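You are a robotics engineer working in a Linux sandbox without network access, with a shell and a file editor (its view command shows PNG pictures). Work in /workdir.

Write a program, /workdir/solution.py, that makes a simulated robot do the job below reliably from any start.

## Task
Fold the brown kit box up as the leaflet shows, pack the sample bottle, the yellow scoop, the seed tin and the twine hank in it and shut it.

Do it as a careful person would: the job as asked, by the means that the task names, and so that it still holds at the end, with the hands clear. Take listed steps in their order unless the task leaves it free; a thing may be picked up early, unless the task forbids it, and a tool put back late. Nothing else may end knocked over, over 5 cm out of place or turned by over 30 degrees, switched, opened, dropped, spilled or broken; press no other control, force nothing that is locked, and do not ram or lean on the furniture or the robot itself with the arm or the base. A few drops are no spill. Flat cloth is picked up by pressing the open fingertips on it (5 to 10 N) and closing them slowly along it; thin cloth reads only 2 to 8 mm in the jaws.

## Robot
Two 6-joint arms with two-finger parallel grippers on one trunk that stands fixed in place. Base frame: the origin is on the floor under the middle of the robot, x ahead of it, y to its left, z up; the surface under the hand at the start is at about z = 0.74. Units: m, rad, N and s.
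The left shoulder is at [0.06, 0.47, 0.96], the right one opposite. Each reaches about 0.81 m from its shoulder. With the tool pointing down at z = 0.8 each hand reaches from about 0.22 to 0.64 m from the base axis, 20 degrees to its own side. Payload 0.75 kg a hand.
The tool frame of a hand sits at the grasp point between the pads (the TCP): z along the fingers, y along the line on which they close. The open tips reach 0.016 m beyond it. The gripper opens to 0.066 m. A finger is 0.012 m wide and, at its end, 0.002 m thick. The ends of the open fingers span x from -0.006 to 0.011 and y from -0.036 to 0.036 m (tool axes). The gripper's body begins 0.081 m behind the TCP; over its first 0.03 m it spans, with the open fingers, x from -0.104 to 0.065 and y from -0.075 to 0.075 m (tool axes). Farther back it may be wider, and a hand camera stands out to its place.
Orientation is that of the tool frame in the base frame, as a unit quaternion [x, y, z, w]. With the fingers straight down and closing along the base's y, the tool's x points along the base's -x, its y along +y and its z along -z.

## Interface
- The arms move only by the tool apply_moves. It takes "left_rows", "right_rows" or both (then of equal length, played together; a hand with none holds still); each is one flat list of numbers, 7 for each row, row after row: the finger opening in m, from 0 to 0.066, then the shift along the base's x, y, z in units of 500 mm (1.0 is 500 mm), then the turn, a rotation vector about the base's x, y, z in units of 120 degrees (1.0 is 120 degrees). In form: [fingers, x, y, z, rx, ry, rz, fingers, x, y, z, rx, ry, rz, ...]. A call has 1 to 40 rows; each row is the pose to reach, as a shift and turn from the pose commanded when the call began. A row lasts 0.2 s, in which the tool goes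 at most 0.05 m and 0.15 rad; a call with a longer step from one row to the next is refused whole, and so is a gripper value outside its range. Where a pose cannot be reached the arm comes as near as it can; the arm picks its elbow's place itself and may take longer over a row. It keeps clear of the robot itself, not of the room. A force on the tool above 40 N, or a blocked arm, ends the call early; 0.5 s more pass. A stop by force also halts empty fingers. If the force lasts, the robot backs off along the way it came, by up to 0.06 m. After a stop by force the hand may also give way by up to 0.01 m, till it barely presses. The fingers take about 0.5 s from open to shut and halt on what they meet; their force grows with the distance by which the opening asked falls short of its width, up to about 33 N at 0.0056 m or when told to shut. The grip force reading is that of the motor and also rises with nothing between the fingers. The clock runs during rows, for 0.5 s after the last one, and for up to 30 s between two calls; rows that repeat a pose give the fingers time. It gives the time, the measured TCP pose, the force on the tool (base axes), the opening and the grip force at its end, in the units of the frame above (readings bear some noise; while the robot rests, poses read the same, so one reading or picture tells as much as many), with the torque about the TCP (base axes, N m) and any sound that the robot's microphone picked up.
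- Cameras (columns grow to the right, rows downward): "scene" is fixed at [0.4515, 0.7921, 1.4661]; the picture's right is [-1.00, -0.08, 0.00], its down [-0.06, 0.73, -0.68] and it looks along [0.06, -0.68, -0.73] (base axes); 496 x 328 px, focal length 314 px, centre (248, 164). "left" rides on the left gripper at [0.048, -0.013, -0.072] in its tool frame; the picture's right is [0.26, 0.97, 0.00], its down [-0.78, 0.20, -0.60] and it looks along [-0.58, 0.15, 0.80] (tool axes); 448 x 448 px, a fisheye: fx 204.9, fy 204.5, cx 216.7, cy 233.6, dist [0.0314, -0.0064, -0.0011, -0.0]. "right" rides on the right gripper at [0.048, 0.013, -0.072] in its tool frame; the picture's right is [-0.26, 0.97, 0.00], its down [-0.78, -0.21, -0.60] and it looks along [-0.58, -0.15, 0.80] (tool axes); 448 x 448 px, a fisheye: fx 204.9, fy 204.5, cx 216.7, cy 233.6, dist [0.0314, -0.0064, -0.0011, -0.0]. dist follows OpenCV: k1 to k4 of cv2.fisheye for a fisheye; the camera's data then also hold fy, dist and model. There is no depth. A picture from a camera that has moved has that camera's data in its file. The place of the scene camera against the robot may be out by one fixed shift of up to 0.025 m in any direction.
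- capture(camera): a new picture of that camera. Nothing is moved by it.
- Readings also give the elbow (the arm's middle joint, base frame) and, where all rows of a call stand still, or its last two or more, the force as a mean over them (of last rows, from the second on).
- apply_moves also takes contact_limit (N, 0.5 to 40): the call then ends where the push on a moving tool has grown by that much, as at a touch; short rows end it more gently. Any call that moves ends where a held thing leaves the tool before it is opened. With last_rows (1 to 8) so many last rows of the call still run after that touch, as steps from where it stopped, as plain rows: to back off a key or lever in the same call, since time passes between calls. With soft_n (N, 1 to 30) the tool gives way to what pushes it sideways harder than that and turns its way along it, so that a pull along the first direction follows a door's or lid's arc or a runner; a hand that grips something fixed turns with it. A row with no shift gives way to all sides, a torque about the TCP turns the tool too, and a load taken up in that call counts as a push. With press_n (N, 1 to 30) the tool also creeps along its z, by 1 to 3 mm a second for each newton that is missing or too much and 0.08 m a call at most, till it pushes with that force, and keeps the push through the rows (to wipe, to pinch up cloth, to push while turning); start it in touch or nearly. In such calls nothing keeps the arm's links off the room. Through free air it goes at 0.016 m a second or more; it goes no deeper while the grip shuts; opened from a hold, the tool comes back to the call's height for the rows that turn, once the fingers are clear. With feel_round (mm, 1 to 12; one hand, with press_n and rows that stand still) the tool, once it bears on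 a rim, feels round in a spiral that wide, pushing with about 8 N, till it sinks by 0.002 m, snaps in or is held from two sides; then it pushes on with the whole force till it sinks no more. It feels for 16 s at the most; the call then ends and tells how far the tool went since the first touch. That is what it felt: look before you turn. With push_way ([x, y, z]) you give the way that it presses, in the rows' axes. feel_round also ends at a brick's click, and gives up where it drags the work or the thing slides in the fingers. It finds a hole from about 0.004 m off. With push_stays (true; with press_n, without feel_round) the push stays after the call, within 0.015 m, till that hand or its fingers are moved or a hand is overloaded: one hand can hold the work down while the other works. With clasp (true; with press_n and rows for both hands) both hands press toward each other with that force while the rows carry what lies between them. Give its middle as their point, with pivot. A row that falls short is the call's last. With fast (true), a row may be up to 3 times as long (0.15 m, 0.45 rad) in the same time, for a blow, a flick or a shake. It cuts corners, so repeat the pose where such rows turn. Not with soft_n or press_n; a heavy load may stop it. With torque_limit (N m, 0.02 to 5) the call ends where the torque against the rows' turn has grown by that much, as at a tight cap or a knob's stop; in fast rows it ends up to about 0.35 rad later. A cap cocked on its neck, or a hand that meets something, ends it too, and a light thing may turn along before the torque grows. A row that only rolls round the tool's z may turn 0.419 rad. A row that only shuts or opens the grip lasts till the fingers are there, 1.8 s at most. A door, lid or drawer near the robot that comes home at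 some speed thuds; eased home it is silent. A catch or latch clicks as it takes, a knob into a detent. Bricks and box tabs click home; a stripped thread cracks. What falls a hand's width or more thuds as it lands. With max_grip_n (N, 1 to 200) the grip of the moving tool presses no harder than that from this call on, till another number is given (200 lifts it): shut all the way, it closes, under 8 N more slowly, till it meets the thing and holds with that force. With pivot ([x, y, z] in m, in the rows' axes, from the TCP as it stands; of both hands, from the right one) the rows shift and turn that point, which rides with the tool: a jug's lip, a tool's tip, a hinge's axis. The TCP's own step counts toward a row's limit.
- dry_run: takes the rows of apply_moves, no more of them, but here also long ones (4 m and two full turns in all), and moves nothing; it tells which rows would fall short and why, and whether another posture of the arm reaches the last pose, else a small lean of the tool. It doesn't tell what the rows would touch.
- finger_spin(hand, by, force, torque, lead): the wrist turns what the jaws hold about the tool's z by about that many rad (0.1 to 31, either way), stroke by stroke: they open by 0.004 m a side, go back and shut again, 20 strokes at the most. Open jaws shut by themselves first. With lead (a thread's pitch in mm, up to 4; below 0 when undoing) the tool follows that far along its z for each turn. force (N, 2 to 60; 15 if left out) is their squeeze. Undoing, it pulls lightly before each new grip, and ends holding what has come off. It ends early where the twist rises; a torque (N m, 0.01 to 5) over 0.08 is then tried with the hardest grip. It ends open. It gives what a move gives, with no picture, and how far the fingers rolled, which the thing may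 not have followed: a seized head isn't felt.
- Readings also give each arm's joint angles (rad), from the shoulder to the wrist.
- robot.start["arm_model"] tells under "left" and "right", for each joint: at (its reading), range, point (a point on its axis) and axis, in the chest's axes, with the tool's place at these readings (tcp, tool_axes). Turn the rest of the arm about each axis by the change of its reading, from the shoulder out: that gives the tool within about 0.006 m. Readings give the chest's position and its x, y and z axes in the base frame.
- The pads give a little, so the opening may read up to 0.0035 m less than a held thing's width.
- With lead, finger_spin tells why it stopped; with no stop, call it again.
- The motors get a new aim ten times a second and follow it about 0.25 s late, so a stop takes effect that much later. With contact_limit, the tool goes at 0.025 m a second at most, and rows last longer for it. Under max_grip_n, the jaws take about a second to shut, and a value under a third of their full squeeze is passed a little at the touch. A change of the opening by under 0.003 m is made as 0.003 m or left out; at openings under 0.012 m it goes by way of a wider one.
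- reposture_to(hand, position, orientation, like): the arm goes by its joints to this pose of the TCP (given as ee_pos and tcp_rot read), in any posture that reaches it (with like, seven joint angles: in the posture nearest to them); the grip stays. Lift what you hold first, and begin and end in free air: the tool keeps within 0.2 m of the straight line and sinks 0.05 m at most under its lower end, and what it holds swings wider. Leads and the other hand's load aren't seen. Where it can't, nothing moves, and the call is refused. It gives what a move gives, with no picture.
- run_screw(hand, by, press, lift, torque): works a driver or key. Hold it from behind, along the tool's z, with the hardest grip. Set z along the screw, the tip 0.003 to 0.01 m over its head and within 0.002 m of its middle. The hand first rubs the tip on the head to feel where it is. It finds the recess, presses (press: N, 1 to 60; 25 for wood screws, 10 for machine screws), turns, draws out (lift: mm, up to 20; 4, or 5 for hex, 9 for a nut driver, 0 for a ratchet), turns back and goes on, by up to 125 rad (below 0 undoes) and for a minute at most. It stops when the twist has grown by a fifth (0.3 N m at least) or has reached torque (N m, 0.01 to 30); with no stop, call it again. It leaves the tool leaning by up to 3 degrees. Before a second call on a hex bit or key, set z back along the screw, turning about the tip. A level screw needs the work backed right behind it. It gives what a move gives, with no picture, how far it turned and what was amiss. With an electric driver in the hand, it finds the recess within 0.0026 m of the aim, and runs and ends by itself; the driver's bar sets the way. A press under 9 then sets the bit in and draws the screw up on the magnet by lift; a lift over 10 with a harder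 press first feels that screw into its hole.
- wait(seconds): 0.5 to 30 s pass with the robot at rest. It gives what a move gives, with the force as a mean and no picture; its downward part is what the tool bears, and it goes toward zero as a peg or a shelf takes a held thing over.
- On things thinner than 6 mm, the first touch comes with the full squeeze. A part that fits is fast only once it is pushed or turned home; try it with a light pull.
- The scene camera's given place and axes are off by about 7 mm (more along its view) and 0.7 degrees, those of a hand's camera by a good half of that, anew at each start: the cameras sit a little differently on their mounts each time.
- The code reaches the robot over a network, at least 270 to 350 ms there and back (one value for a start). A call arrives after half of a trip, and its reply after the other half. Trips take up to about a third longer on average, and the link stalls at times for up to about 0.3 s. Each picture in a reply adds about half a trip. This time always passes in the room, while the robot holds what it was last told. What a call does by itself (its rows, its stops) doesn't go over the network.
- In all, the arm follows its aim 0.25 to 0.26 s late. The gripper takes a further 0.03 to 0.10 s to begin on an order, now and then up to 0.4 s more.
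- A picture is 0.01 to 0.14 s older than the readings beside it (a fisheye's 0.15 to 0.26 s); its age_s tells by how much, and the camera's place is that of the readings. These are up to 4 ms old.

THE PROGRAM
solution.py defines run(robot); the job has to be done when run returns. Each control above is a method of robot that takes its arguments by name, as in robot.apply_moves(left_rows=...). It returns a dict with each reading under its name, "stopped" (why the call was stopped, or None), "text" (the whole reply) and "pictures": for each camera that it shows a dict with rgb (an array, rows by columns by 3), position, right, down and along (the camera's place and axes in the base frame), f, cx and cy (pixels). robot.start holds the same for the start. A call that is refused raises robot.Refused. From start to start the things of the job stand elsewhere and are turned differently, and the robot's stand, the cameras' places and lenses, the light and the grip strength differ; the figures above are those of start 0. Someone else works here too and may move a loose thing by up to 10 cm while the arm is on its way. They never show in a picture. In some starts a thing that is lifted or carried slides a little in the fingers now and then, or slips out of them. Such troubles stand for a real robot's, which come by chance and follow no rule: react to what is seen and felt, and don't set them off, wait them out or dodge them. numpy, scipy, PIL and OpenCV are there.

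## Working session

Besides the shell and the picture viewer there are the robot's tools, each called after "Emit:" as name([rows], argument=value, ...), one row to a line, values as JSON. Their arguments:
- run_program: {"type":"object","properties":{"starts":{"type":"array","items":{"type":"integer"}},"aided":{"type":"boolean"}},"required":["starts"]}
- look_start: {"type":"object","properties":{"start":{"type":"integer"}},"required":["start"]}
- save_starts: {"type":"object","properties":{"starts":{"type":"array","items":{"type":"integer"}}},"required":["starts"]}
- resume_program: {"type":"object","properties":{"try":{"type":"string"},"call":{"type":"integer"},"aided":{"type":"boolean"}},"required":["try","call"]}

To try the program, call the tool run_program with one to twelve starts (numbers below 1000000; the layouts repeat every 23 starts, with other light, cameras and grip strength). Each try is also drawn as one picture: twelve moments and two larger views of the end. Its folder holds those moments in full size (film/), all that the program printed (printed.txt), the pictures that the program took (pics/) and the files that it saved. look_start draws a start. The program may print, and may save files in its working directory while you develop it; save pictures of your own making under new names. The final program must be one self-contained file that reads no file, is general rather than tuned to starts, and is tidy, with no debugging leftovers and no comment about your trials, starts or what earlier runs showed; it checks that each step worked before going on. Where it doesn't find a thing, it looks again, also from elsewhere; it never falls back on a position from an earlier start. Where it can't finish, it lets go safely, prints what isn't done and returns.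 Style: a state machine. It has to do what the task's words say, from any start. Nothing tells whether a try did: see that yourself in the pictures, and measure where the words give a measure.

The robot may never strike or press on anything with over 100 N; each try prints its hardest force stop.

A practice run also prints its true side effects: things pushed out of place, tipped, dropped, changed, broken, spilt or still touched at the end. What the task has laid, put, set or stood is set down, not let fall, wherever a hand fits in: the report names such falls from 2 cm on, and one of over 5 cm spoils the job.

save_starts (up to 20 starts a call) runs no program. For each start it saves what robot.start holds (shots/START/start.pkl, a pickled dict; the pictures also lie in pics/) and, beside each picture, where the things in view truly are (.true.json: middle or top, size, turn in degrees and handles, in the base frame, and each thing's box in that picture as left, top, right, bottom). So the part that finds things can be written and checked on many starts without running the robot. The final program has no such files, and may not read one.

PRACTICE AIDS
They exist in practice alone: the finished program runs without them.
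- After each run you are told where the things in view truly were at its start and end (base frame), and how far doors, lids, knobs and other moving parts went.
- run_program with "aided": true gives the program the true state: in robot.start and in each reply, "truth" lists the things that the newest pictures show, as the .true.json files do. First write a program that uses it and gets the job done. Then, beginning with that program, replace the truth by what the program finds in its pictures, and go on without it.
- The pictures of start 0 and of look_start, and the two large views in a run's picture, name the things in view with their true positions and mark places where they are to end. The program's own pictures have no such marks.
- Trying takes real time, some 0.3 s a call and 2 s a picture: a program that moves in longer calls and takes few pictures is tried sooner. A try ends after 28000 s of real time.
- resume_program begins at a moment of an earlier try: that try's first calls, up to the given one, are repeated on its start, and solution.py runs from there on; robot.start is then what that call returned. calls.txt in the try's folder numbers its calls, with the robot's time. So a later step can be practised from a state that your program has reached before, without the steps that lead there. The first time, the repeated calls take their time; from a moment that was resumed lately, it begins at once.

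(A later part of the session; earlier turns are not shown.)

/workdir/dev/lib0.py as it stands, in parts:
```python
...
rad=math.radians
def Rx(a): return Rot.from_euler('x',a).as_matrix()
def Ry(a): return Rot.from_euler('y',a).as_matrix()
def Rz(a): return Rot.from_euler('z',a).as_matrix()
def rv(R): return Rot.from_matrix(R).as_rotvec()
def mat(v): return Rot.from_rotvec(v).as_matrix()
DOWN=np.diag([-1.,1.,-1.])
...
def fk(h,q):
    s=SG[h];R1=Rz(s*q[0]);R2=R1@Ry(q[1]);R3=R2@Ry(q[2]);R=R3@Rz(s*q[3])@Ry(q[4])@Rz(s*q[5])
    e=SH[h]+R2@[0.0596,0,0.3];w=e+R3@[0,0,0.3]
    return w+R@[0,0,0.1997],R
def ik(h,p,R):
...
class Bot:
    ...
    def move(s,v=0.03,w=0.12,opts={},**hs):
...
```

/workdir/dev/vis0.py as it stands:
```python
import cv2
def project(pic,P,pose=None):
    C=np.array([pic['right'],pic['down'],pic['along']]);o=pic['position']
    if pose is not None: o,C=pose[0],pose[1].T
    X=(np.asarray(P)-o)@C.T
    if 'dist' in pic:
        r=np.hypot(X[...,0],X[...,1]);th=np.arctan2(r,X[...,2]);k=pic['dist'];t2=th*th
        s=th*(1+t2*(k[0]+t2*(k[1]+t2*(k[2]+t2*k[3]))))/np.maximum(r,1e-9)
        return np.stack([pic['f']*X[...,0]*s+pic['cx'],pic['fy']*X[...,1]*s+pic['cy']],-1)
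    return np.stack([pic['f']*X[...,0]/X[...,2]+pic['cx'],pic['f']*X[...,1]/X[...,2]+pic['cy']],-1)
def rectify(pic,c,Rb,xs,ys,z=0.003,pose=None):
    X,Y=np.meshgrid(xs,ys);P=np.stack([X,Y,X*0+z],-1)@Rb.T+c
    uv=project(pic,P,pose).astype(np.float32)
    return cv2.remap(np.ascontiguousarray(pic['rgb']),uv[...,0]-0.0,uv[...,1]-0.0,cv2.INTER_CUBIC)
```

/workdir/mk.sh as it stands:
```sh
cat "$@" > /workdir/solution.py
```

```bash
cd /workdir; cat > t.py <<'E'
exec(open('dev/lib0.py').read());exec(open('dev/vis0.py').read())
from scipy.optimize import least_squares
from scipy.ndimage import map_coordinates,gaussian_filter
L=pickle.load(open('runs/006_start6/log.pkl','rb'))[:20]
c=np.array([0.433,0.147,0.74]);Rb=Rz(rad(20))
half=[(0,-156),(39,-156),(42,-158.5),(70,-158.5),(73,-156),(96.5,-156),(96.5,-117),None,(104.5,-117),(131,-117),(143,-98),(143,-63.3),None,(145,-63.3),(145,63.3),None,(143,63.3),(143,93),(132,112),(104.5,112),None,(103,115),(115,128),(130,155),(130,216),(96.6,228),None,(90,232.5),(82,267.5),(0,267.5)]
segs=[(np.array(a,float),np.array(b,float)) for a,b in zip(half,half[1:]) if a and b]
sl=[(38,-57),(73,-57),(73,-62),(38,-62),(38,-57)]
segs+=[(np.array(a,float),np.array(b,float)) for a,b in zip(sl,sl[1:])]
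P=[];N=[]
for a,b in segs:
    l=np.linalg.norm(b-a);d=(b-a)/l;n=np.array([d[1],-d[0]])
    for t in np.arange(2.5,l-2,4):
        for s in (1,-1): P.append(np.r_[(a+d*t)*[s,1],3]/1000);N.append(np.r_[n*[s,1],0])
P=np.array(P)@Rb.T+c;N=np.array(N)@Rb.T
def fit(pic):
    im=pic['rgb'].astype(float);I=im.sum(2);ch=gaussian_filter((im[...,0]-im[...,2])/255,0.6)
    dark=cv2.erode((I>200).astype(np.uint8),np.ones((1,1)))
    big=cv2.dilate(cv2.morphologyEx(1-dark,cv2.MORPH_OPEN,np.ones((7,7))),np.ones((7,7)))
    o0=pic['position'];C0=np.array([pic['right'],pic['down'],pic['along']]).T
    pose=lambda x:(o0+x[:3],mat(x[3:])@C0)
    x=np.zeros(6)
    for rng in (16,12,8,5,3,3):
        u=project(pic,P,pose(x));n=project(pic,P+N*0.0005,pose(x))-u
        t=project(pic,P+np.cross(N,[0,0,1])*0.0005,pose(x))-u;m=np.c_[t[:,1],-t[:,0]];m/=np.linalg.norm(m,axis=1)[:,None];n=m*np.sign((m*n).sum(1))[:,None]
        s=np.arange(-rng,rng+.01,0.5);q=u[:,None]+n[:,None]*s[None,:,None]
        v=map_coordinates(ch,[q[...,1],q[...,0]],order=1);bad=map_coordinates(big,[q[...,1],q[...,0]],order=0,cval=1).max(1)
        g=-np.gradient(v,axis=1);k=g[:,1:-1].argmax(1)+1;i=np.arange(len(k));gm=g[i,k]
        dd=0.5*(g[i,k-1]-g[i,k+1])/np.minimum(g[i,k-1]-2*gm+g[i,k+1],-1e-9)
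        ok=(bad==0)&(gm>0.015);tg=u+n*(s[k]+0.5*np.clip(dd,-1,1))[:,None]
        f=lambda x:np.r_[((project(pic,P[ok],pose(x))-tg[ok])*n[ok]).sum(1),x[:3]/0.02,x[3:]/0.1]
        r=least_squares(f,x,loss='cauchy',f_scale=max(rng/6,0.7));x=r.x
    return pose(x),ok.sum(),np.median(abs(r.fun))
np.set_printoptions(precision=1,suppress=True,linewidth=200)
xs=np.arange(-0.17,0.17,0.00025);ys=np.arange(0.29,-0.19,-0.00025)
acc=0;W=0;poses=[]
for l in L:
    pic=l['pic'];(o,C),n,e=fit(pic);poses.append((o,C))
    C0=np.array([pic['right'],pic['down'],pic['along']]).T;p=np.array(l['last']['left_ee_pos']);R=Rot.from_quat(l['last']['left_tcp_rot']).as_matrix()
    D=C@C0.T;pt=o+D@(p-pic['position']);pc,Rc=l['cmd']['left']
    print(n,round(e,2),'true-read',(pt-p)*1000,np.degrees(rv(D)),'tool',np.degrees(R.T@rv(D)),' true-cmd',(pt-pc)*1000,np.degrees(rv(D@R@Rc.T)),'read-cmd',(p-pc)*1000,np.degrees(rv(R@Rc.T)))
    im=rectify(pic,c,Rb,xs,ys,pose=(o,C)).astype(float)
    X,Y=np.meshgrid(xs,ys);Q=np.stack([X,Y,X*0],-1)@Rb.T+c-o;d=np.linalg.norm(Q,axis=2)
    w=(abs(Q[...,2])/d**3)**3*(1-cv2.dilate(cv2.morphologyEx((im.sum(2)<200).astype(np.uint8),cv2.MORPH_OPEN,np.ones((19,19))),np.ones((21,21))))*(e<0.6)
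    acc=acc+im*w[...,None];W=W+w
im=(acc/(W[...,None]+1e-9)).astype(np.uint8)[...,::-1].copy()
cv2.imwrite('v/blank.png',im)
for p in (P-c)@Rb: cv2.circle(im,(int(round((p[0]+0.17)*4000)),int(round((0.29-p[1])*4000))),1,(255,0,0),-1)
cv2.imwrite('v/a.png',im)
pickle.dump(poses,open('v/poses.pkl','wb'))
E
python3 t.py
```

```text
301 0.4 true-read [-2.2 -2.5  0.7] [-0.2 -1.8  1. ] tool [ 0.8 -1.6 -1. ]  true-cmd [-7.3 -3.7  7.5] [-0.7 -2.5  0.6] read-cmd [-5.1 -1.2  6.8] [-0.4 -0.8 -0.4]
172 0.22 true-read [-2.7 -7.   0.4] [-0.6 -1.5  0.6] tool [ 0.8 -1.2 -0.9]  true-cmd [-7.3 -6.3 -5.2] [ 0.3 -0.5  0.4] read-cmd [-4.6  0.7 -5.6] [ 0.9  1.  -0.2]
144 0.19 true-read [-2.1 -5.6  0.6] [-0.8 -1.7  0.7] tool [ 1.  -1.3 -1.1]  true-cmd [-5.4  0.2  2.4] [-0.9 -2.   0.2] read-cmd [-3.4  5.8  1.8] [-0.1 -0.4 -0.5]
117 0.35 true-read [-3.7 -4.8  1.4] [-0.2 -2.9  0.9] tool [ 0.8 -2.6 -1.2]  true-cmd [-8.4 -2.   2.9] [-0.5 -3.   0.5] read-cmd [-4.7  2.9  1.5] [-0.3 -0.2 -0.4]
226 0.21 true-read [-3.6 -6.7  0.7] [-1.2 -1.4  0.4] tool [ 1.3 -0.9 -0.9]  true-cmd [ -7.   -0.5 -13. ] [ 0.2 -1.   0.1] read-cmd [ -3.4   6.2 -13.7] [ 1.4  0.4 -0.3]
148 0.26 true-read [-6.  -6.3  0.8] [-1.6 -0.6 -0.3] tool [ 1.7 -0.1 -0.4]  true-cmd [-10.7   1.   -4.8] [-0.5 -0.6 -0.7] read-cmd [-4.7  7.3 -5.6] [ 1.1  0.1 -0.4]
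103 0.33 true-read [ -5.8 -11.2   1.1] [ 1.  -3.1  1.6] tool [-0.4 -3.3 -1.5]  true-cmd [-11.1  -9.9   7.6] [ 0.5 -3.5  1.1] read-cmd [-5.3  1.3  6.5] [-0.5 -0.4 -0.4]
90 0.26 true-read [-6.8 -6.5  1.1] [-1.1 -2.1 -0.4] tool [ 1.8 -1.6 -0.3]  true-cmd [-12.3  -2.6  -3.1] [-1.2 -1.3 -0.3] read-cmd [-5.5  3.9 -4.2] [-0.   0.8  0. ]
113 0.27 true-read [-3.5 -7.8  0.7] [-1.7 -0.1  0.7] tool [ 1.3  0.5 -1.2]  true-cmd [-6.6 -5.2  4. ] [-1.6 -0.2  0.4] read-cmd [-3.1  2.6  3.3] [ 0.  -0.1 -0.2]
198 0.39 true-read [-4.2 -1.8 -0.4] [ 0.6 -1.7  1.8] tool [-2.3 -0.  -1. ]  true-cmd [-9.4 -1.1  6.2] [-0.3 -0.6  1.3] read-cmd [-5.2  0.7  6.6] [-0.9  1.2 -0.5]
133 0.17 true-read [-2.4 -2.5  0.9] [ 0.1 -1.8  1. ] tool [-1.8 -0.5 -1. ]  true-cmd [-4.3  0.8  5.8] [-0.7 -0.6  0.9] read-cmd [-1.9  3.3  4.9] [-0.8  1.3 -0. ]
124 0.26 true-read [-2.8 -6.3 -0.1] [-1.3 -1.5 -0. ] tool [-1.  -1.5 -0.8]  true-cmd [ -7.1   1.6 -10.5] [-0.3  0.9 -0.1] read-cmd [ -4.3   7.9 -10.4] [ 0.9  2.3 -0.1]
139 0.19 true-read [-2.2 -1.  -2. ] [ 1.3 -1.6  1.3] tool [-1.9 -0.1 -1.5]  true-cmd [-6.2  2.6  2.3] [ 1.1 -0.4  1.6] read-cmd [-4.   3.6  4.3] [-0.2  1.2  0.3]
96 0.11 true-read [ 0.8 -1.5 -0.1] [-0.4 -1.4  0.6] tool [-0.9  1.1 -0.7]  true-cmd [ -4.6   3.9 -13.4] [2.1 2.1 1.2] read-cmd [ -5.4   5.4 -13.3] [2.5 3.5 0.5]
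124 0.13 true-read [-2.7 -2.3  0.7] [ 0.1 -1.9  1. ] tool [-1.8 -0.5 -1. ]  true-cmd [ -9.    2.2 -12. ] [0.7 1.2 0.6] read-cmd [ -6.3   4.5 -12.7] [ 0.6  3.1 -0.4]
107 0.15 true-read [-0.5 -4.6 -0.3] [ 0.  -1.7  0.8] tool [ 0.6 -1.5 -0.8]  true-cmd [ -5.5   1.5 -11.8] [ 1.  -0.8  0.8] read-cmd [ -5.    6.1 -11.5] [1.  0.9 0. ]
164 0.26 true-read [ 4.  -1.1 -3.1] [ 0.1 -1.6  1.9] tool [ 0.4 -0.4 -2.4]  true-cmd [1.8 1.1 1.1] [-0.4 -1.9  1.6] read-cmd [-2.2  2.2  4.2] [-0.5 -0.4 -0.3]
135 0.17 true-read [-2.8 -1.5  0.5] [ 0.7 -1.2  1.3] tool [-0.2 -1.8 -0.5]  true-cmd [-9.6  1.9 -9.9] [ 1.3 -0.1  1.6] read-cmd [ -6.8   3.4 -10.4] [0.6 1.  0.3]
238 0.48 true-read [-1.8 -2.5 -1.8] [ 1.  -1.4  0.8] tool [-0.1 -1.7 -0.9]  true-cmd [-5.7 -0.8  3.6] [ 0.9 -1.9  1.2] read-cmd [-3.9  1.7  5.4] [-0.2 -0.5  0.5]
109 0.14 true-read [-0.2 -4.6 -0.1] [ 0.  -1.6  0.7] tool [ 0.5 -1.5 -0.7]  true-cmd [ -5.9   1.7 -12.3] [ 0.9 -0.2  0.8] read-cmd [ -5.7   6.3 -12.2] [0.9 1.4 0. ]
```

View /workdir/v/a.png

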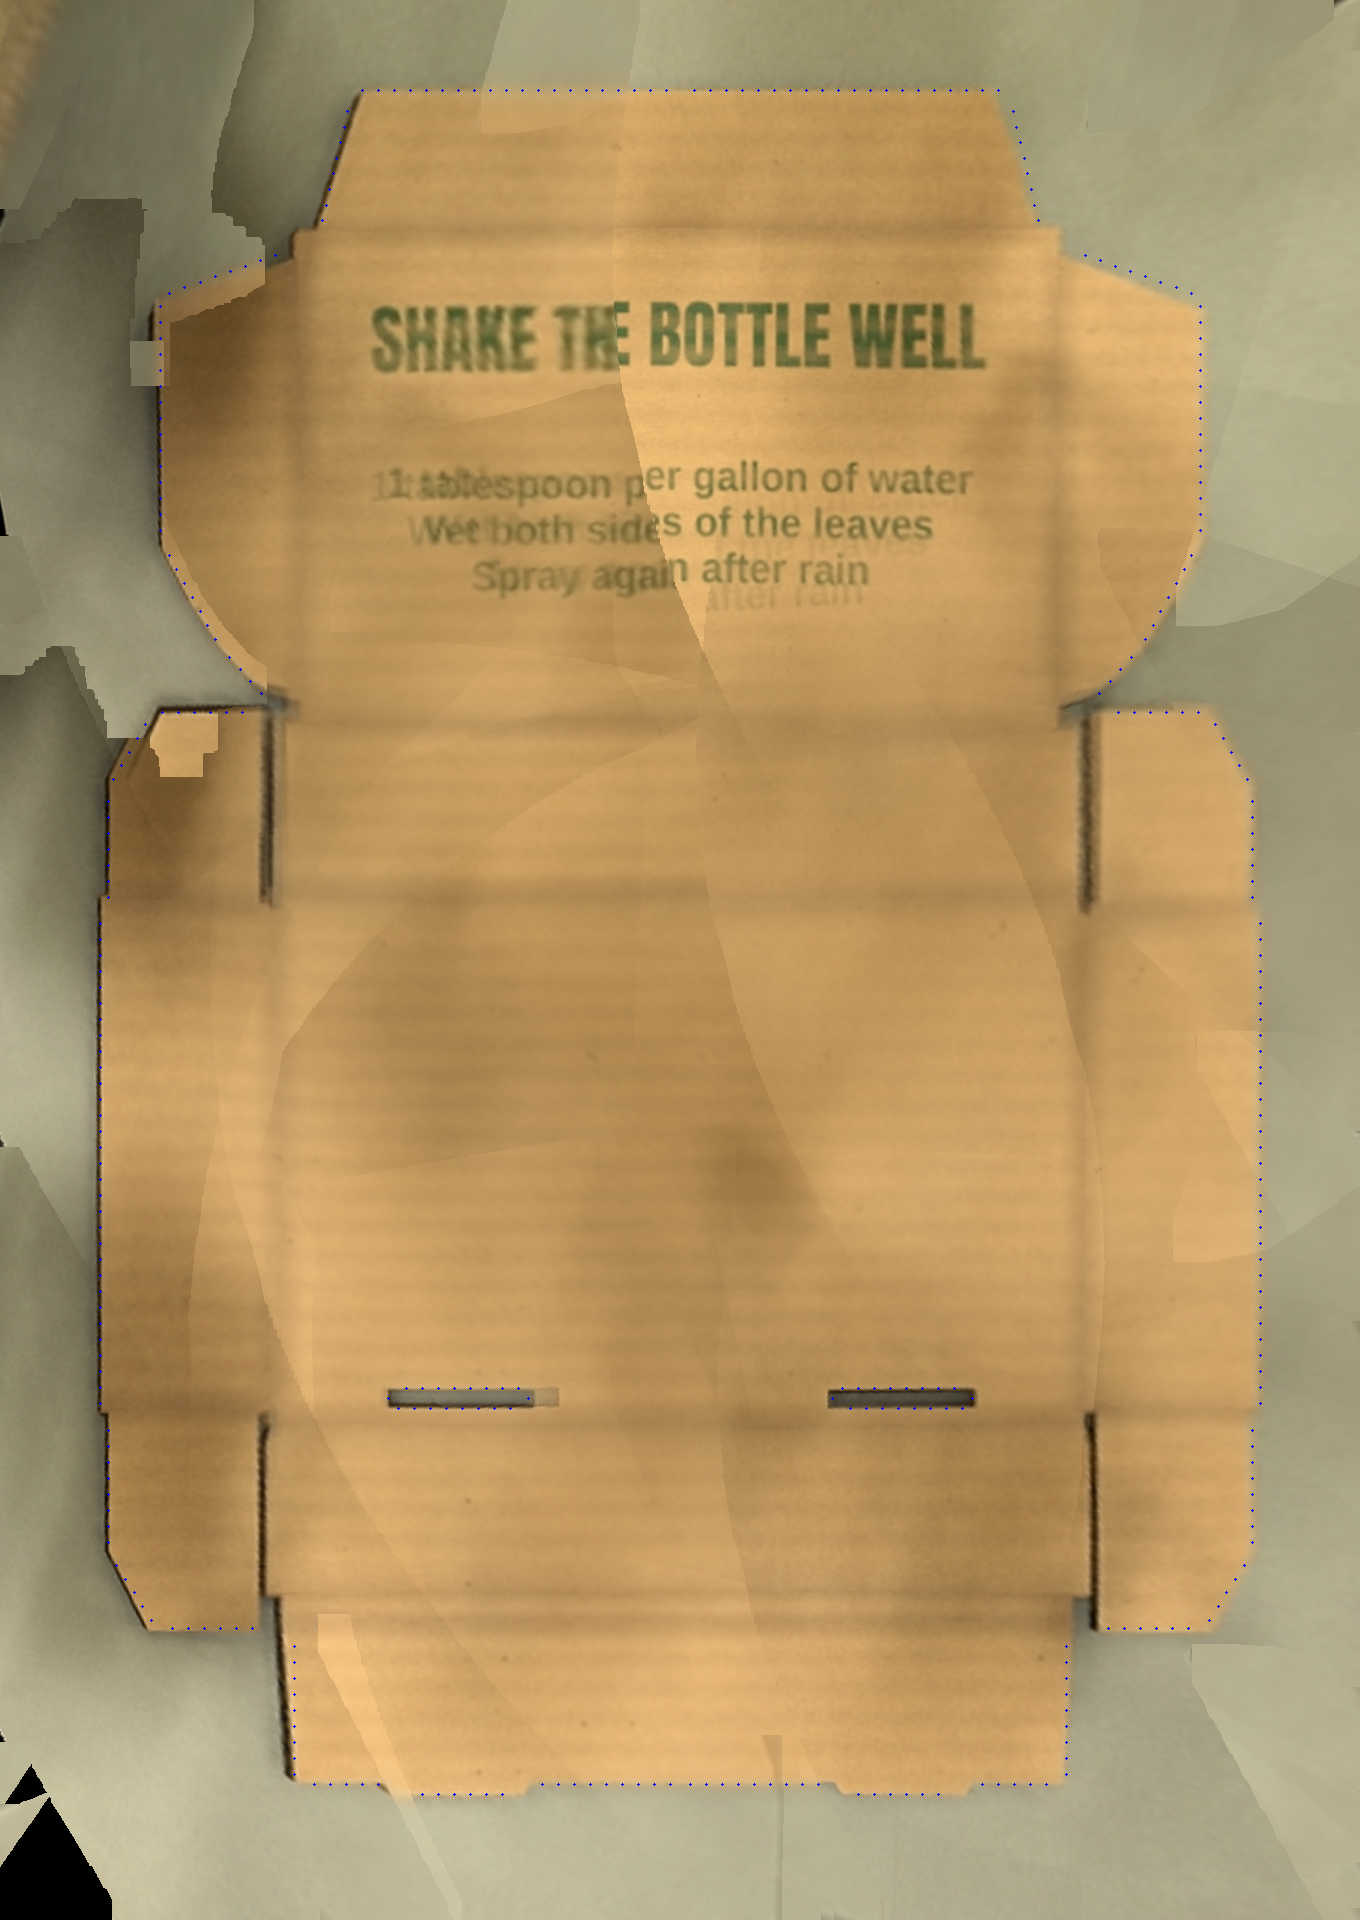

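```bash
cd /workdir
cat > dev/e2.py <<'E'
def run(robot):
    B=Bot(robot);D=[]
    def go(pl,Rl,pr,Rr,n=2,tag=''):
        B.move(left=[(pl,Rl),(None,None,None,n)],right=[(pr,Rr),(None,None,None,n)])
        D.append(dict(tag=tag,cmd=dict(B.cmd),last={k:v for k,v in B.last.items() if k not in('pictures','truth','text')}))
    ql=ik('left',[0.42,0.2,0.85],DOWN);qr=ik('right',[0.42,-0.2,0.85],Rz(1.0)@DOWN)
    def goq(a,b,n=2,tag=''): go(*fk('left',a),*fk('right',b),n,tag)
    goq(ql,qr)
    for j in range(6):
        for k in (2,4,6,8,6,4,2,0,-2,-4,-6,-8,-6,-4,-2,0):
            e=np.zeros(6);e[j]=k*0.01
            goq(ql+e,qr+e,1,(j,k))
    rng=np.random.default_rng(0)
    for i in range(12):
        def rp(s): return np.array([rng.uniform(0.3,0.46),s*rng.uniform(0.17,0.35),rng.uniform(0.84,0.9)]),Rz(s*-0.7+rng.uniform(-2,2))@Rx(rng.uniform(-.6,.6))@Ry(rng.uniform(-.6,.6))@DOWN
        a=ik('left',*rp(1));b=ik('right',*rp(-1))
        if a is None or b is None: continue
        for sg in (1,-1):
            goq(a-sg*0.08,b-sg*0.08,1,'pre');goq(a,b,2,('rand',sg))
    pickle.dump(D,open('log.pkl','wb'))
E
sh mk.sh dev/lib0.py dev/e2.py
```

```text
(no output)
```

Emit:
run_program(starts=[6,1])

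```text
start 6: the program ran to its end; ended at 242 s after 151 calls; force stops 1, the hardest at 52 N; side effects: none; picture: runs/007_start6/film.png
truly, at the start (base frame, m): brown kit box middle [0.433, 0.147, 0.741], turned 20.0 degrees; sample bottle middle [0.425, -0.279, 0.759], turned 86.0 degrees; brown kit box inside top [0.432, 0.148, 0.743], turned 20.0 degrees; yellow scoop middle [0.432, -0.173, 0.759], turned 86.0 degrees; seed tin middle [0.51, -0.293, 0.759], turned 86.0 degrees; twine hank middle [0.517, -0.183, 0.759], turned 86.0 degrees; goods board middle [0.473, -0.235, 0.748], turned 86.0 degrees; brown kit box left side middle [0.317, 0.105, 0.741], turned to 0.0 degrees (shut 90.0, open 0.0); brown kit box left front ear middle [0.347, 0.02, 0.741], turned to -0.0 degrees (shut 90.0, open 0.0); brown kit box front wall middle [0.462, 0.063, 0.741], turned to -0.0 degrees (shut 90.0, open 0.0); brown kit box left back ear middle [0.288, 0.188, 0.741], turned to 0.0 degrees (shut 90.0, open 0.0); brown kit box wall top middle [0.471, 0.04, 0.741], turned to -0.0 degrees (shut 90.0, open 0.0); brown kit box inner wall middle [0.479, 0.017, 0.741], turned to -0.0 degrees (shut 90.0, open 0.0); brown kit box back wall middle [0.403, 0.23, 0.741], turned to -0.0 degrees (shut 90.0, open 0.0); brown kit box left lid wing middle [0.268, 0.273, 0.741], turned to 0.0 degrees (shut 90.0, open 0.0); brown kit box lid middle [0.375, 0.308, 0.741], turned to -0.0 degrees (shut 90.0, open 0.0)
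truly, at the end (base frame, m): brown kit box middle [0.433, 0.147, 0.741], turned 20.0 degrees; sample bottle middle [0.425, -0.279, 0.759], turned 86.0 degrees; brown kit box inside top [0.432, 0.148, 0.743], turned 20.0 degrees; yellow scoop middle [0.432, -0.173, 0.759], turned 86.0 degrees; seed tin middle [0.51, -0.293, 0.759], turned 86.0 degrees; twine hank middle [0.517, -0.183, 0.759], turned 86.0 degrees; brown kit box right lid wing middle [0.481, 0.348, 0.741], turned to 0.0 degrees (shut 90.0, open 0.0); brown kit box right back ear middle [0.519, 0.27, 0.741], turned to 0.0 degrees (shut 90.0, open 0.0); brown kit box right side middle [0.549, 0.188, 0.741], turned to 0.0 degrees (shut 90.0, open 0.0); brown kit box lid middle [0.375, 0.308, 0.741], turned to -0.0 degrees (shut 90.0, open 0.0); brown kit box back wall middle [0.403, 0.23, 0.741], turned to -0.0 degrees (shut 90.0, open 0.0); brown kit box lid flap middle [0.349, 0.382, 0.741], turned to 0.0 degrees (shut 90.0, open 0.0); goods board middle [0.473, -0.235, 0.748], turned 86.0 degrees; brown kit box right front ear middle [0.579, 0.103, 0.741], turned to -0.0 degrees (shut 90.0, open 0.0); red tray middle [0.614, -0.49, 0.752], turned -90.0 degrees; brown kit box left lid wing middle [0.268, 0.273, 0.741], turned to 0.0 degrees (shut 90.0, open 0.0)
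truly, parts that move: brown kit box left side turns from 90 (shut) to 0 (open) degrees: 0 at the start, 0 to 0 on the way, 0 at the end; brown kit box left front ear turns from 90 (shut) to 0 (open) degrees: -0 at the start, -0 to -0 on the way, -0 at the end; brown kit box front wall turns from 90 (shut) to 0 (open) degrees: -0 at the start, -0 to -0 on the way, -0 at the end; brown kit box left back ear turns from 90 (shut) to 0 (open) degrees: 0 at the start, 0 to 0 on the way, 0 at the end; brown kit box wall top turns from 90 (shut) to 0 (open) degrees: -0 at the start, -0 to -0 on the way, -0 at the end; brown kit box inner wall turns from 90 (shut) to 0 (open) degrees: -0 at the start, -0 to -0 on the way, -0 at the end; brown kit box back wall turns from 90 (shut) to 0 (open) degrees: -0 at the start, -0 to -0 on the way, -0 at the end; brown kit box left lid wing turns from 90 (shut) to 0 (open) degrees: 0 at the start, 0 to 0 on the way, 0 at the end
sured one
  ! stops so far: 1, the hardest at 52 N
  ! stops so far: 1, the hardest at 52 N
  ! stops so far: 1, the hardest at 52 N
  ! stops so far: 1, the hardest at 52 N
  ! stops so far: 1, the hardest at 52 N
  ! stops so far: 1, the hardest at 52 N
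  ! stops so far: 1, the hardest at 52 N
  ! stops so far: 1, the hardest at 52 N
  ! stops so far: 1, the hardest at 52 N
  ! stops so far: 1, the hardest at 52 N
  ! stops so far: 1, the hardest at 52 N
  ! stops so far: 1, the hardest at 52 N
  ! stops so far: 1, the hardest at 52 N
  ! stops so far: 1, the hardest at 52 N
  ! stops so far: 1, the hardest at 52 N
  ! stops so far: 1, the hardest at 52 N
  ! stops so far: 1, the hardest at 52 N
  ! stops so far: 1, the hardest at 52 N
  ! stops so far: 1, the hardest at 52 N
  ! stops so far: 1, the hardest at 52 N
  ! stops so far: 1, the hardest at 52 N
  ! stops so far: 1, the hardest at 52 N
  ! stops so far: 1, the hardest at 52 N
  ! left hand out of reach, approached as far as the arm can: row 1 (row 1: joint 6 at its end (1 is at the shoulder); short by 0.003 m and 0.105 rad)
  ! stops so far: 1, the hardest at 52 N
  ! left hand out of reach, approached as far as the arm can: row 2 (row 2: joint 6 at its end (1 is at the shoulder); short by 0.025 m and 0.087 rad)
  ! stops so far: 1, the hardest at 52 N
  ! left hand out of reach, approached as far as the arm can: row 1 (row 1: joint 6 at its end (1 is at the shoulder); short by 0.012 m and 0.052 rad)
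  ! stops so far: 1, the hardest at 52 N
  ! stops so far: 1, the hardest at 52 N
  ! left hand out of reach, approached as far as the arm can: row 2 (row 2: joint 6 at its end (1 is at the shoulder); short by 0.007 m and 0.105 rad)
  ! stops so far: 1, the hardest at 52 N
  ! left hand out of reach, approached as far as the arm can: row 2 (row 2: joint 6 at its end (1 is at the shoulder); short by 0.019 m and 0.07 rad)
  ! stops so far: 1, the hardest at 52 N
  ! left hand out of reach, approached as far as the arm can: row 1 (row 1: joint 6 at its end (1 is at the shoulder); short by 0.009 m and 0.035 rad)
  ! stops so far: 1, the hardest at 52 N
  ! stops so far: 1, the hardest at 52 N
  ! stops so far: 1, the hardest at 52 N
  ! stops so far: 1, the hardest at 52 N
  ! left hand out of reach, approached as far as the arm can: row 1 (row 1: joint 6 at its end (1 is at the shoulder); short by 0.01 m and 0.035 rad)
  ! stops so far: 1, the hardest at 52 N
  ! stops so far: 1, the hardest at 52 N

start 1: the program ran to its end; ended at 242 s after 151 calls; force stops 1, the hardest at 47 N; side effects: none; picture: runs/007_start1/film.png
truly, at the start (base frame, m): brown kit box middle [0.434, 0.327, 0.741], turned 26.0 degrees; sample bottle middle [0.506, -0.09, 0.759], turned -125.0 degrees; brown kit box inside top [0.433, 0.329, 0.743], turned 26.0 degrees; yellow scoop middle [0.445, -0.178, 0.759], turned -125.0 degrees; seed tin middle [0.441, -0.035, 0.759], turned -125.0 degrees; twine hank middle [0.378, -0.125, 0.759], turned -125.0 degrees; brown kit box left front ear middle [0.364, 0.192, 0.741], turned to -0.0 degrees (shut 90.0, open 0.0); brown kit box left side middle [0.324, 0.273, 0.741], turned to 0.0 degrees (shut 90.0, open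 0.0); brown kit box front wall middle [0.473, 0.248, 0.741], turned to -0.0 degrees (shut 90.0, open 0.0); brown kit box wall top middle [0.484, 0.226, 0.741], turned to -0.0 degrees (shut 90.0, open 0.0); brown kit box inner wall middle [0.495, 0.204, 0.741], turned to -0.0 degrees (shut 90.0, open 0.0); goods board middle [0.442, -0.103, 0.748], turned -125.0 degrees; brown kit box left back ear middle [0.285, 0.352, 0.741], turned to 0.0 degrees (shut 90.0, open 0.0); brown kit box back wall middle [0.395, 0.406, 0.741], turned to -0.0 degrees (shut 90.0, open 0.0); brown kit box right front ear middle [0.584, 0.3, 0.741], turned to -0.0 degrees (shut 90.0, open 0.0); brown kit box right side middle [0.545, 0.381, 0.741], turned to 0.0 degrees (shut 90.0, open 0.0)
truly, at the end (base frame, m): brown kit box middle [0.434, 0.327, 0.741], turned 26.0 degrees; sample bottle middle [0.506, -0.09, 0.759], turned -125.0 degrees; brown kit box inside top [0.433, 0.329, 0.743], turned 26.0 degrees; yellow scoop middle [0.445, -0.178, 0.759], turned -125.0 degrees; seed tin middle [0.441, -0.035, 0.759], turned -125.0 degrees; twine hank middle [0.378, -0.125, 0.759], turned -125.0 degrees; brown kit box right side middle [0.545, 0.381, 0.741], turned to 0.0 degrees (shut 90.0, open 0.0); brown kit box right front ear middle [0.584, 0.3, 0.741], turned to -0.0 degrees (shut 90.0, open 0.0); brown kit box right back ear middle [0.506, 0.46, 0.741], turned to 0.0 degrees (shut 90.0, open 0.0); brown kit box front wall middle [0.473, 0.248, 0.741], turned to -0.0 degrees (shut 90.0, open 0.0); brown kit box wall top middle [0.484, 0.226, 0.741], turned to -0.0 degrees (shut 90.0, open 0.0); brown kit box back wall middle [0.395, 0.406, 0.741], turned to -0.0 degrees (shut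 90.0, open 0.0); brown kit box inner wall middle [0.495, 0.204, 0.741], turned to -0.0 degrees (shut 90.0, open 0.0); brown kit box right lid wing middle [0.459, 0.533, 0.741], turned to 0.0 degrees (shut 90.0, open 0.0); red tray middle [0.614, -0.34, 0.752], turned -90.0 degrees; brown kit box lid middle [0.359, 0.481, 0.741], turned to -0.0 degrees (shut 90.0, open 0.0)
truly, parts that move: brown kit box left front ear turns from 90 (shut) to 0 (open) degrees: -0 at the start, -0 to -0 on the way, -0 at the end; brown kit box left side turns from 90 (shut) to 0 (open) degrees: 0 at the start, 0 to 0 on the way, 0 at the end; brown kit box front wall turns from 90 (shut) to 0 (open) degrees: -0 at the start, -0 to -0 on the way, -0 at the end; brown kit box wall top turns from 90 (shut) to 0 (open) degrees: -0 at the start, -0 to -0 on the way, -0 at the end; brown kit box inner wall turns from 90 (shut) to 0 (open) degrees: -0 at the start, -0 to -0 on the way, -0 at the end; brown kit box left back ear turns from 90 (shut) to 0 (open) degrees: 0 at the start, 0 to 0 on the way, 0 at the end; brown kit box back wall turns from 90 (shut) to 0 (open) degrees: -0 at the start, -0 to -0 on the way, -0 at the end; brown kit box right front ear turns from 90 (shut) to 0 (open) degrees: -0 at the start, -0 to -0 on the way, -0 at the end
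ured one
  ! stops so far: 1, the hardest at 47 N
  ! stops so far: 1, the hardest at 47 N
  ! stops so far: 1, the hardest at 47 N
  ! stops so far: 1, the hardest at 47 N
  ! stops so far: 1, the hardest at 47 N
  ! stops so far: 1, the hardest at 47 N
  ! stops so far: 1, the hardest at 47 N
  ! stops so far: 1, the hardest at 47 N
  ! stops so far: 1, the hardest at 47 N
  ! stops so far: 1, the hardest at 47 N
  ! stops so far: 1, the hardest at 47 N
  ! stops so far: 1, the hardest at 47 N
  ! stops so far: 1, the hardest at 47 N
  ! stops so far: 1, the hardest at 47 N
  ! stops so far: 1, the hardest at 47 N
  ! stops so far: 1, the hardest at 47 N
  ! stops so far: 1, the hardest at 47 N
  ! stops so far: 1, the hardest at 47 N
  ! stops so far: 1, the hardest at 47 N
  ! stops so far: 1, the hardest at 47 N
  ! stops so far: 1, the hardest at 47 N
  ! stops so far: 1, the hardest at 47 N
  ! stops so far: 1, the hardest at 47 N
  ! left hand out of reach, approached as far as the arm can: row 1 (row 1: joint 6 at its end (1 is at the shoulder); short by 0.002 m and 0.105 rad)
  ! stops so far: 1, the hardest at 47 N
  ! left hand out of reach, approached as far as the arm can: row 2 (row 2: joint 6 at its end (1 is at the shoulder); short by 0.024 m and 0.087 rad)
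  ! stops so far: 1, the hardest at 47 N
  ! left hand out of reach, approached as far as the arm can: row 1 (row 1: joint 6 at its end (1 is at the shoulder); short by 0.011 m and 0.052 rad)
  ! stops so far: 1, the hardest at 47 N
  ! stops so far: 1, the hardest at 47 N
  ! left hand out of reach, approached as far as the arm can: row 2 (row 2: joint 6 at its end (1 is at the shoulder); short by 0.008 m and 0.105 rad)
  ! stops so far: 1, the hardest at 47 N
  ! left hand out of reach, approached as far as the arm can: row 2 (row 2: joint 6 at its end (1 is at the shoulder); short by 0.029 m and 0.105 rad)
  ! stops so far: 1, the hardest at 47 N
  ! left hand out of reach, approached as far as the arm can: row 1 (row 1: joint 6 at its end (1 is at the shoulder); short by 0.009 m and 0.035 rad)
  ! stops so far: 1, the hardest at 47 N
  ! stops so far: 1, the hardest at 47 N
  ! stops so far: 1, the hardest at 47 N
  ! stops so far: 1, the hardest at 47 N
  ! left hand out of reach, approached as far as the arm can: row 2 (row 2: joint 6 at its end (1 is at the shoulder); short by 0.029 m and 0.07 rad)
  ! stops so far: 1, the hardest at 47 N
  ! stops so far: 1, the hardest at 47 N
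```

```bash
cd /workdir; ls runs; cat > t.py <<'E'
exec(open('dev/lib0.py').read())
import glob
np.set_printoptions(precision=0,suppress=True,linewidth=200)
D=pickle.load(open(sorted(glob.glob('runs/*_start6/log.pkl'))[-1],'rb'))
h='left'
for l in D:
    if l['tag']=='pre' or (l['tag'] and l['tag'][0]!='rand' and l['tag'][1] in (2,-6)): continue
    q=ik(h,*l['cmd'][h]);m=np.array(l['last'][h+'_joint angles'])[[0,1,3,4,5,6]]
    print(l['tag'],*((m-q)*1000).round().astype(int),'|',*((l['last'][h+'_ee_pos']-l['cmd'][h][0])*1000).round().astype(int),end=' ;; ')
E
python3 t.py
```

```text
003_start0
004_start15
005_start15
006_start6
007_start1
007_start6
 0 -30 22 7 -8 -3 | -4 1 7 ;; (0, 4) -7 -28 23 10 -11 -7 | -1 3 7 ;; (0, 6) -9 -25 23 9 -4 -10 | -2 5 5 ;; (0, 8) -8 -25 23 9 -6 -10 | -2 4 5 ;; (0, 6) -1 -25 22 9 -4 -9 | -4 2 5 ;; (0, 4) -5 -25 22 9 -8 -12 | -3 2 5 ;; (0, 0) -3 -25 22 9 -4 -10 | -3 2 5 ;; (0, -2) -3 -23 22 9 -4 -10 | -3 2 5 ;; (0, -4) -2 -23 22 9 -3 -9 | -4 2 5 ;; (0, -8) -4 -23 20 10 -1 -12 | -4 2 5 ;; (0, -4) -5 -23 20 10 -3 -5 | -3 3 6 ;; (0, -2) -8 -23 20 12 1 -10 | -3 3 5 ;; (0, 0) -7 -25 20 10 -6 -9 | -2 3 5 ;; (1, 4) -5 -28 20 7 -4 -9 | -2 2 8 ;; (1, 6) -5 -27 20 7 -1 -9 | -2 2 7 ;; (1, 8) -5 -28 20 7 -6 -9 | -1 2 8 ;; (1, 6) -5 -8 20 9 -8 -9 | -3 3 -1 ;; (1, 4) -5 12 20 9 -6 -9 | -6 5 -10 ;; (1, 0) -5 12 20 9 -8 -9 | -5 4 -10 ;; (1, -2) -5 13 20 9 -4 -9 | -6 5 -11 ;; (1, -4) -5 15 18 9 -1 -9 | -6 5 -12 ;; (1, -8) -5 10 20 9 -4 -9 | -5 4 -10 ;; (1, -4) -5 -30 18 9 -4 -9 | -2 2 9 ;; (1, -2) -5 -34 20 9 -4 -9 | -2 2 10 ;; (1, 0) -5 -35 20 9 -4 -9 | -2 2 11 ;; (2, 4) -5 -28 8 9 -3 -9 | 1 0 10 ;; (2, 6) -5 -28 10 9 -3 -9 | 0 1 9 ;; (2, 8) -5 -28 13 9 -3 -9 | 0 1 9 ;; (2, 6) -5 -28 28 7 -3 -7 | -4 5 5 ;; (2, 4) -9 -28 30 10 -3 -12 | -5 5 5 ;; (2, 0)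 -7 -28 29 7 -6 -9 | -3 5 5 ;; (2, -2) -7 -23 22 7 -4 -9 | -2 4 5 ;; (2, -4) -7 -23 21 7 -3 -7 | -3 4 4 ;; (2, -8) -5 -21 21 7 -3 -7 | -3 4 4 ;; (2, -4) -5 -21 9 9 -3 -7 | 0 1 8 ;; (2, -2) -5 -23 5 9 -4 -7 | 1 0 9 ;; (2, 0) -5 -23 8 9 -4 -5 | 1 0 8 ;; (3, 4) -2 -23 15 4 -4 -5 | -2 1 6 ;; (3, 6) -2 -23 15 5 -4 -5 | -2 1 6 ;; (3, 8) -2 -23 15 0 -3 -5 | -1 2 6 ;; (3, 6) -2 -23 15 6 -4 -5 | -2 1 6 ;; (3, 4) -3 -23 15 12 -4 -5 | -2 0 6 ;; (3, 0) -5 -23 18 9 -8 -7 | -2 2 5 ;; (3, -2) -5 -23 18 15 -8 -7 | -2 1 5 ;; (3, -4) -5 -23 18 14 -8 -9 | -2 1 5 ;; (3, -8) -7 -23 18 15 -6 -10 | -3 2 5 ;; (3, -4) -5 -23 18 5 -4 -9 | -2 3 5 ;; (3, -2) -5 -23 18 8 -4 -9 | -2 3 5 ;; (3, 0) -5 -23 18 5 -4 -7 | -2 3 5 ;; (4, 4) -3 -23 18 7 -8 -3 | -2 2 5 ;; (4, 6) -3 -23 18 7 -3 -3 | -3 2 5 ;; (4, 8) -3 -23 18 7 -14 -3 | -1 1 5 ;; (4, 6) -3 -23 18 9 6 -3 | -4 3 5 ;; (4, 4) -3 -23 18 9 -4 -3 | -2 2 5 ;; (4, 0) -3 -23 18 9 4 -10 | -4 3 5 ;; (4, -2) -3 -23 18 9 0 -10 | -3 2 5 ;; (4, -4) -3 -23 18 9 -1 -10 | -3 2 5 ;; (4, -8) -3 -21 18 9 4 -10 | -4 3 5 ;; (4, -4) -3 -21 18 7 -13 -9 | -1 1 5 ;; (4, -2) -3 -21 20 7 -14 -9 | -1 1 5 ;; (4, 0) -3 -21 20 7 -11 -9 | -2 1 5 ;; (5, 4) -3 -21 20 10 -10 -10 | -2 1 5 ;; (5, 6) -3 -21 20 10 -10 -11 | -2 2 5 ;; (5, 8) -3 -21 20 10 -10 -10 | -2 2 5 ;; (5, 6) -3 -21 20 10 -10 -2 | -2 2 5 ;; (5, 4) -3 -21 20 10 -10 -5 | -2 2 5 ;; (5, 0) -3 -21 20 10 -10 -5 | -2 2 5 ;; (5, -2) -3 -21 20 10 -10 -6 | -2 2 5 ;; (5, -4) -3 -21 20 10 -10 0 | -2 2 5 ;; (5, -8) -3 -21 20 10 -10 -2 | -2 2 5 ;; (5, -4) -3 -21 20 9 -10 -16 | -2 2 5 ;; (5, -2) -3 -21 20 9 -10 -10 | -2 2 5 ;; (5, 0) -3 -21 20 9 -10 -14 | -2 2 5 ;; ('rand', 1) -11 -23 -22 130 21 -140 | 1 1 9 ;; ('rand', -1) -1 12 -10 134 34 -139 | -7 6 -8 ;; ('rand', 1) -11 -18 -15 47 43 -57 | -1 3 9 ;; ('rand', -1) -9 24 -6 63 48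 -64 | -8 6 -14 ;; ('rand', 1) 104 -86 235 74 -456 -4642 | -12 -47 -27 ;; ('rand', -1) 115 -51 244 78 -445 -4626 | -22 -46 -45 ;; ('rand', 1) 309 435 -336 262 176 -2017 | -40 -160 -70 ;; ('rand', -1) 32 30 -62 -75 72 71 | 4 -3 3 ;; ('rand', 1) 44 -50 -45 -140 -28 176 | 10 -3 18 ;; ('rand', -1) 47 -27 -24 -134 -21 178 | -1 -3 6 ;; ('rand', 1) 5 22 -105 -29 113 17 | 10 -5 17 ;; ('rand', -1) 8 71 -101 -25 118 24 | 2 -3 -3 ;; ('rand', 1) 3 15 -77 -21 87 -38 | 11 -3 17 ;; ('rand', -1) 14 58 -67 -20 92 -24 | 3 -2 1 ;; ('rand', 1) -18 -1 -71 -52 95 37 | 9 -2 16 ;; ('rand', -1) -11 32 -59 -50 99 36 | 1 -3 2 ;; ('rand', 1) -26 -4 -82 68 90 -110 | 8 -3 19 ;; ('rand', -1) -22 34 -77 73 97 -107 | 3 -2 6 ;; ('rand', 1) -15 -32 -157 -185 66 5858 | 43 23 30 ;; ('rand', -1) -81 -25 -198 -195 -40 5734 | 85 42 32 ;; ('rand', 1) -352 150 -196 32 484 3271 | 24 89 0 ;; ('rand', -1) -403 157 -283 62 446 3152 | 68 98 20 ;; ('rand', 1) -301 64 -240 92 174 3118 | 74 97 31 ;; ('rand', -1) -350 76 -385 135 132 3001 | 122 94 64 ;; 
```

```bash
cd /workdir; grep -v "stops so far" runs/007_start6/printed.txt | head -12 | cut -c1-400; grep -n "" runs/007_start6/calls.txt | sed -n '100,112p'
```

```text
  ! left hand out of reach, approached as far as the arm can: row 13 (row 13: joint 6 at its end (1 is at the shoulder); short by 0.005 m and 0.122 rad)
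  ! left hand out of reach, approached as far as the arm can: row 1 (row 1: joint 6 at its end (1 is at the shoulder); short by 0.005 m and 0.105 rad)
  ! left hand out of reach, approached as far as the arm can: row 2 (row 2: joint 6 at its end (1 is at the shoulder); short by 0.007 m and 0.122 rad)
  ! left hand out of reach, approached as far as the arm can: row 1 (row 1: joint 6 at its end (1 is at the shoulder); short by 0.006 m and 0.105 rad)
  ! left hand out of reach, approached as far as the arm can: row 3 (row 3: joint 6 at its end (1 is at the shoulder); short by 0.01 m and 0.035 rad)
STOP stopped in row 4 (right hand): the force on the tool passed its limit at 52 N (the readings are from after the stop); the commanded pose is now the measured one
  ! left hand out of reach, approached as far as the arm can: row 1 (row 1: joint 6 at its end (1 is at the shoulder); short by 0.003 m and 0.105 rad)
  ! left hand out of reach, approached as far as the arm can: row 2 (row 2: joint 6 at its end (1 is at the shoulder); short by 0.025 m and 0.087 rad)
  ! left hand out of reach, approached as far as the arm can: row 1 (row 1: joint 6 at its end (1 is at the shoulder); short by 0.012 m and 0.052 rad)
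  ! left hand out of reach, approached as far as the arm can: row 2 (row 2: joint 6 at its end (1 is at the shoulder); short by 0.007 m and 0.105 rad)
  ! left hand out of reach, approached as far as the arm can: row 2 (row 2: joint 6 at its end (1 is at the shoulder); short by 0.019 m and 0.07 rad)
  ! left hand out of reach, approached as far as the arm can: row 1 (row 1: joint 6 at its end (1 is at the shoulder); short by 0.009 m and 0.035 rad)
100:100 131.5 s apply_moves
101:101 133.2 s apply_moves
102:102 135.1 s apply_moves
103:103 140.3 s apply_moves
104:104 142.0 s apply_moves
105:105 144.1 s apply_moves
106:106 145.9 s apply_moves
107:107 147.9 s apply_moves
108:108 151.6 s apply_moves
109:109 152.6 s apply_moves
110:110 154.7 s apply_moves
111:111 156.3 s apply_moves
112:112 158.2 s apply_moves
```

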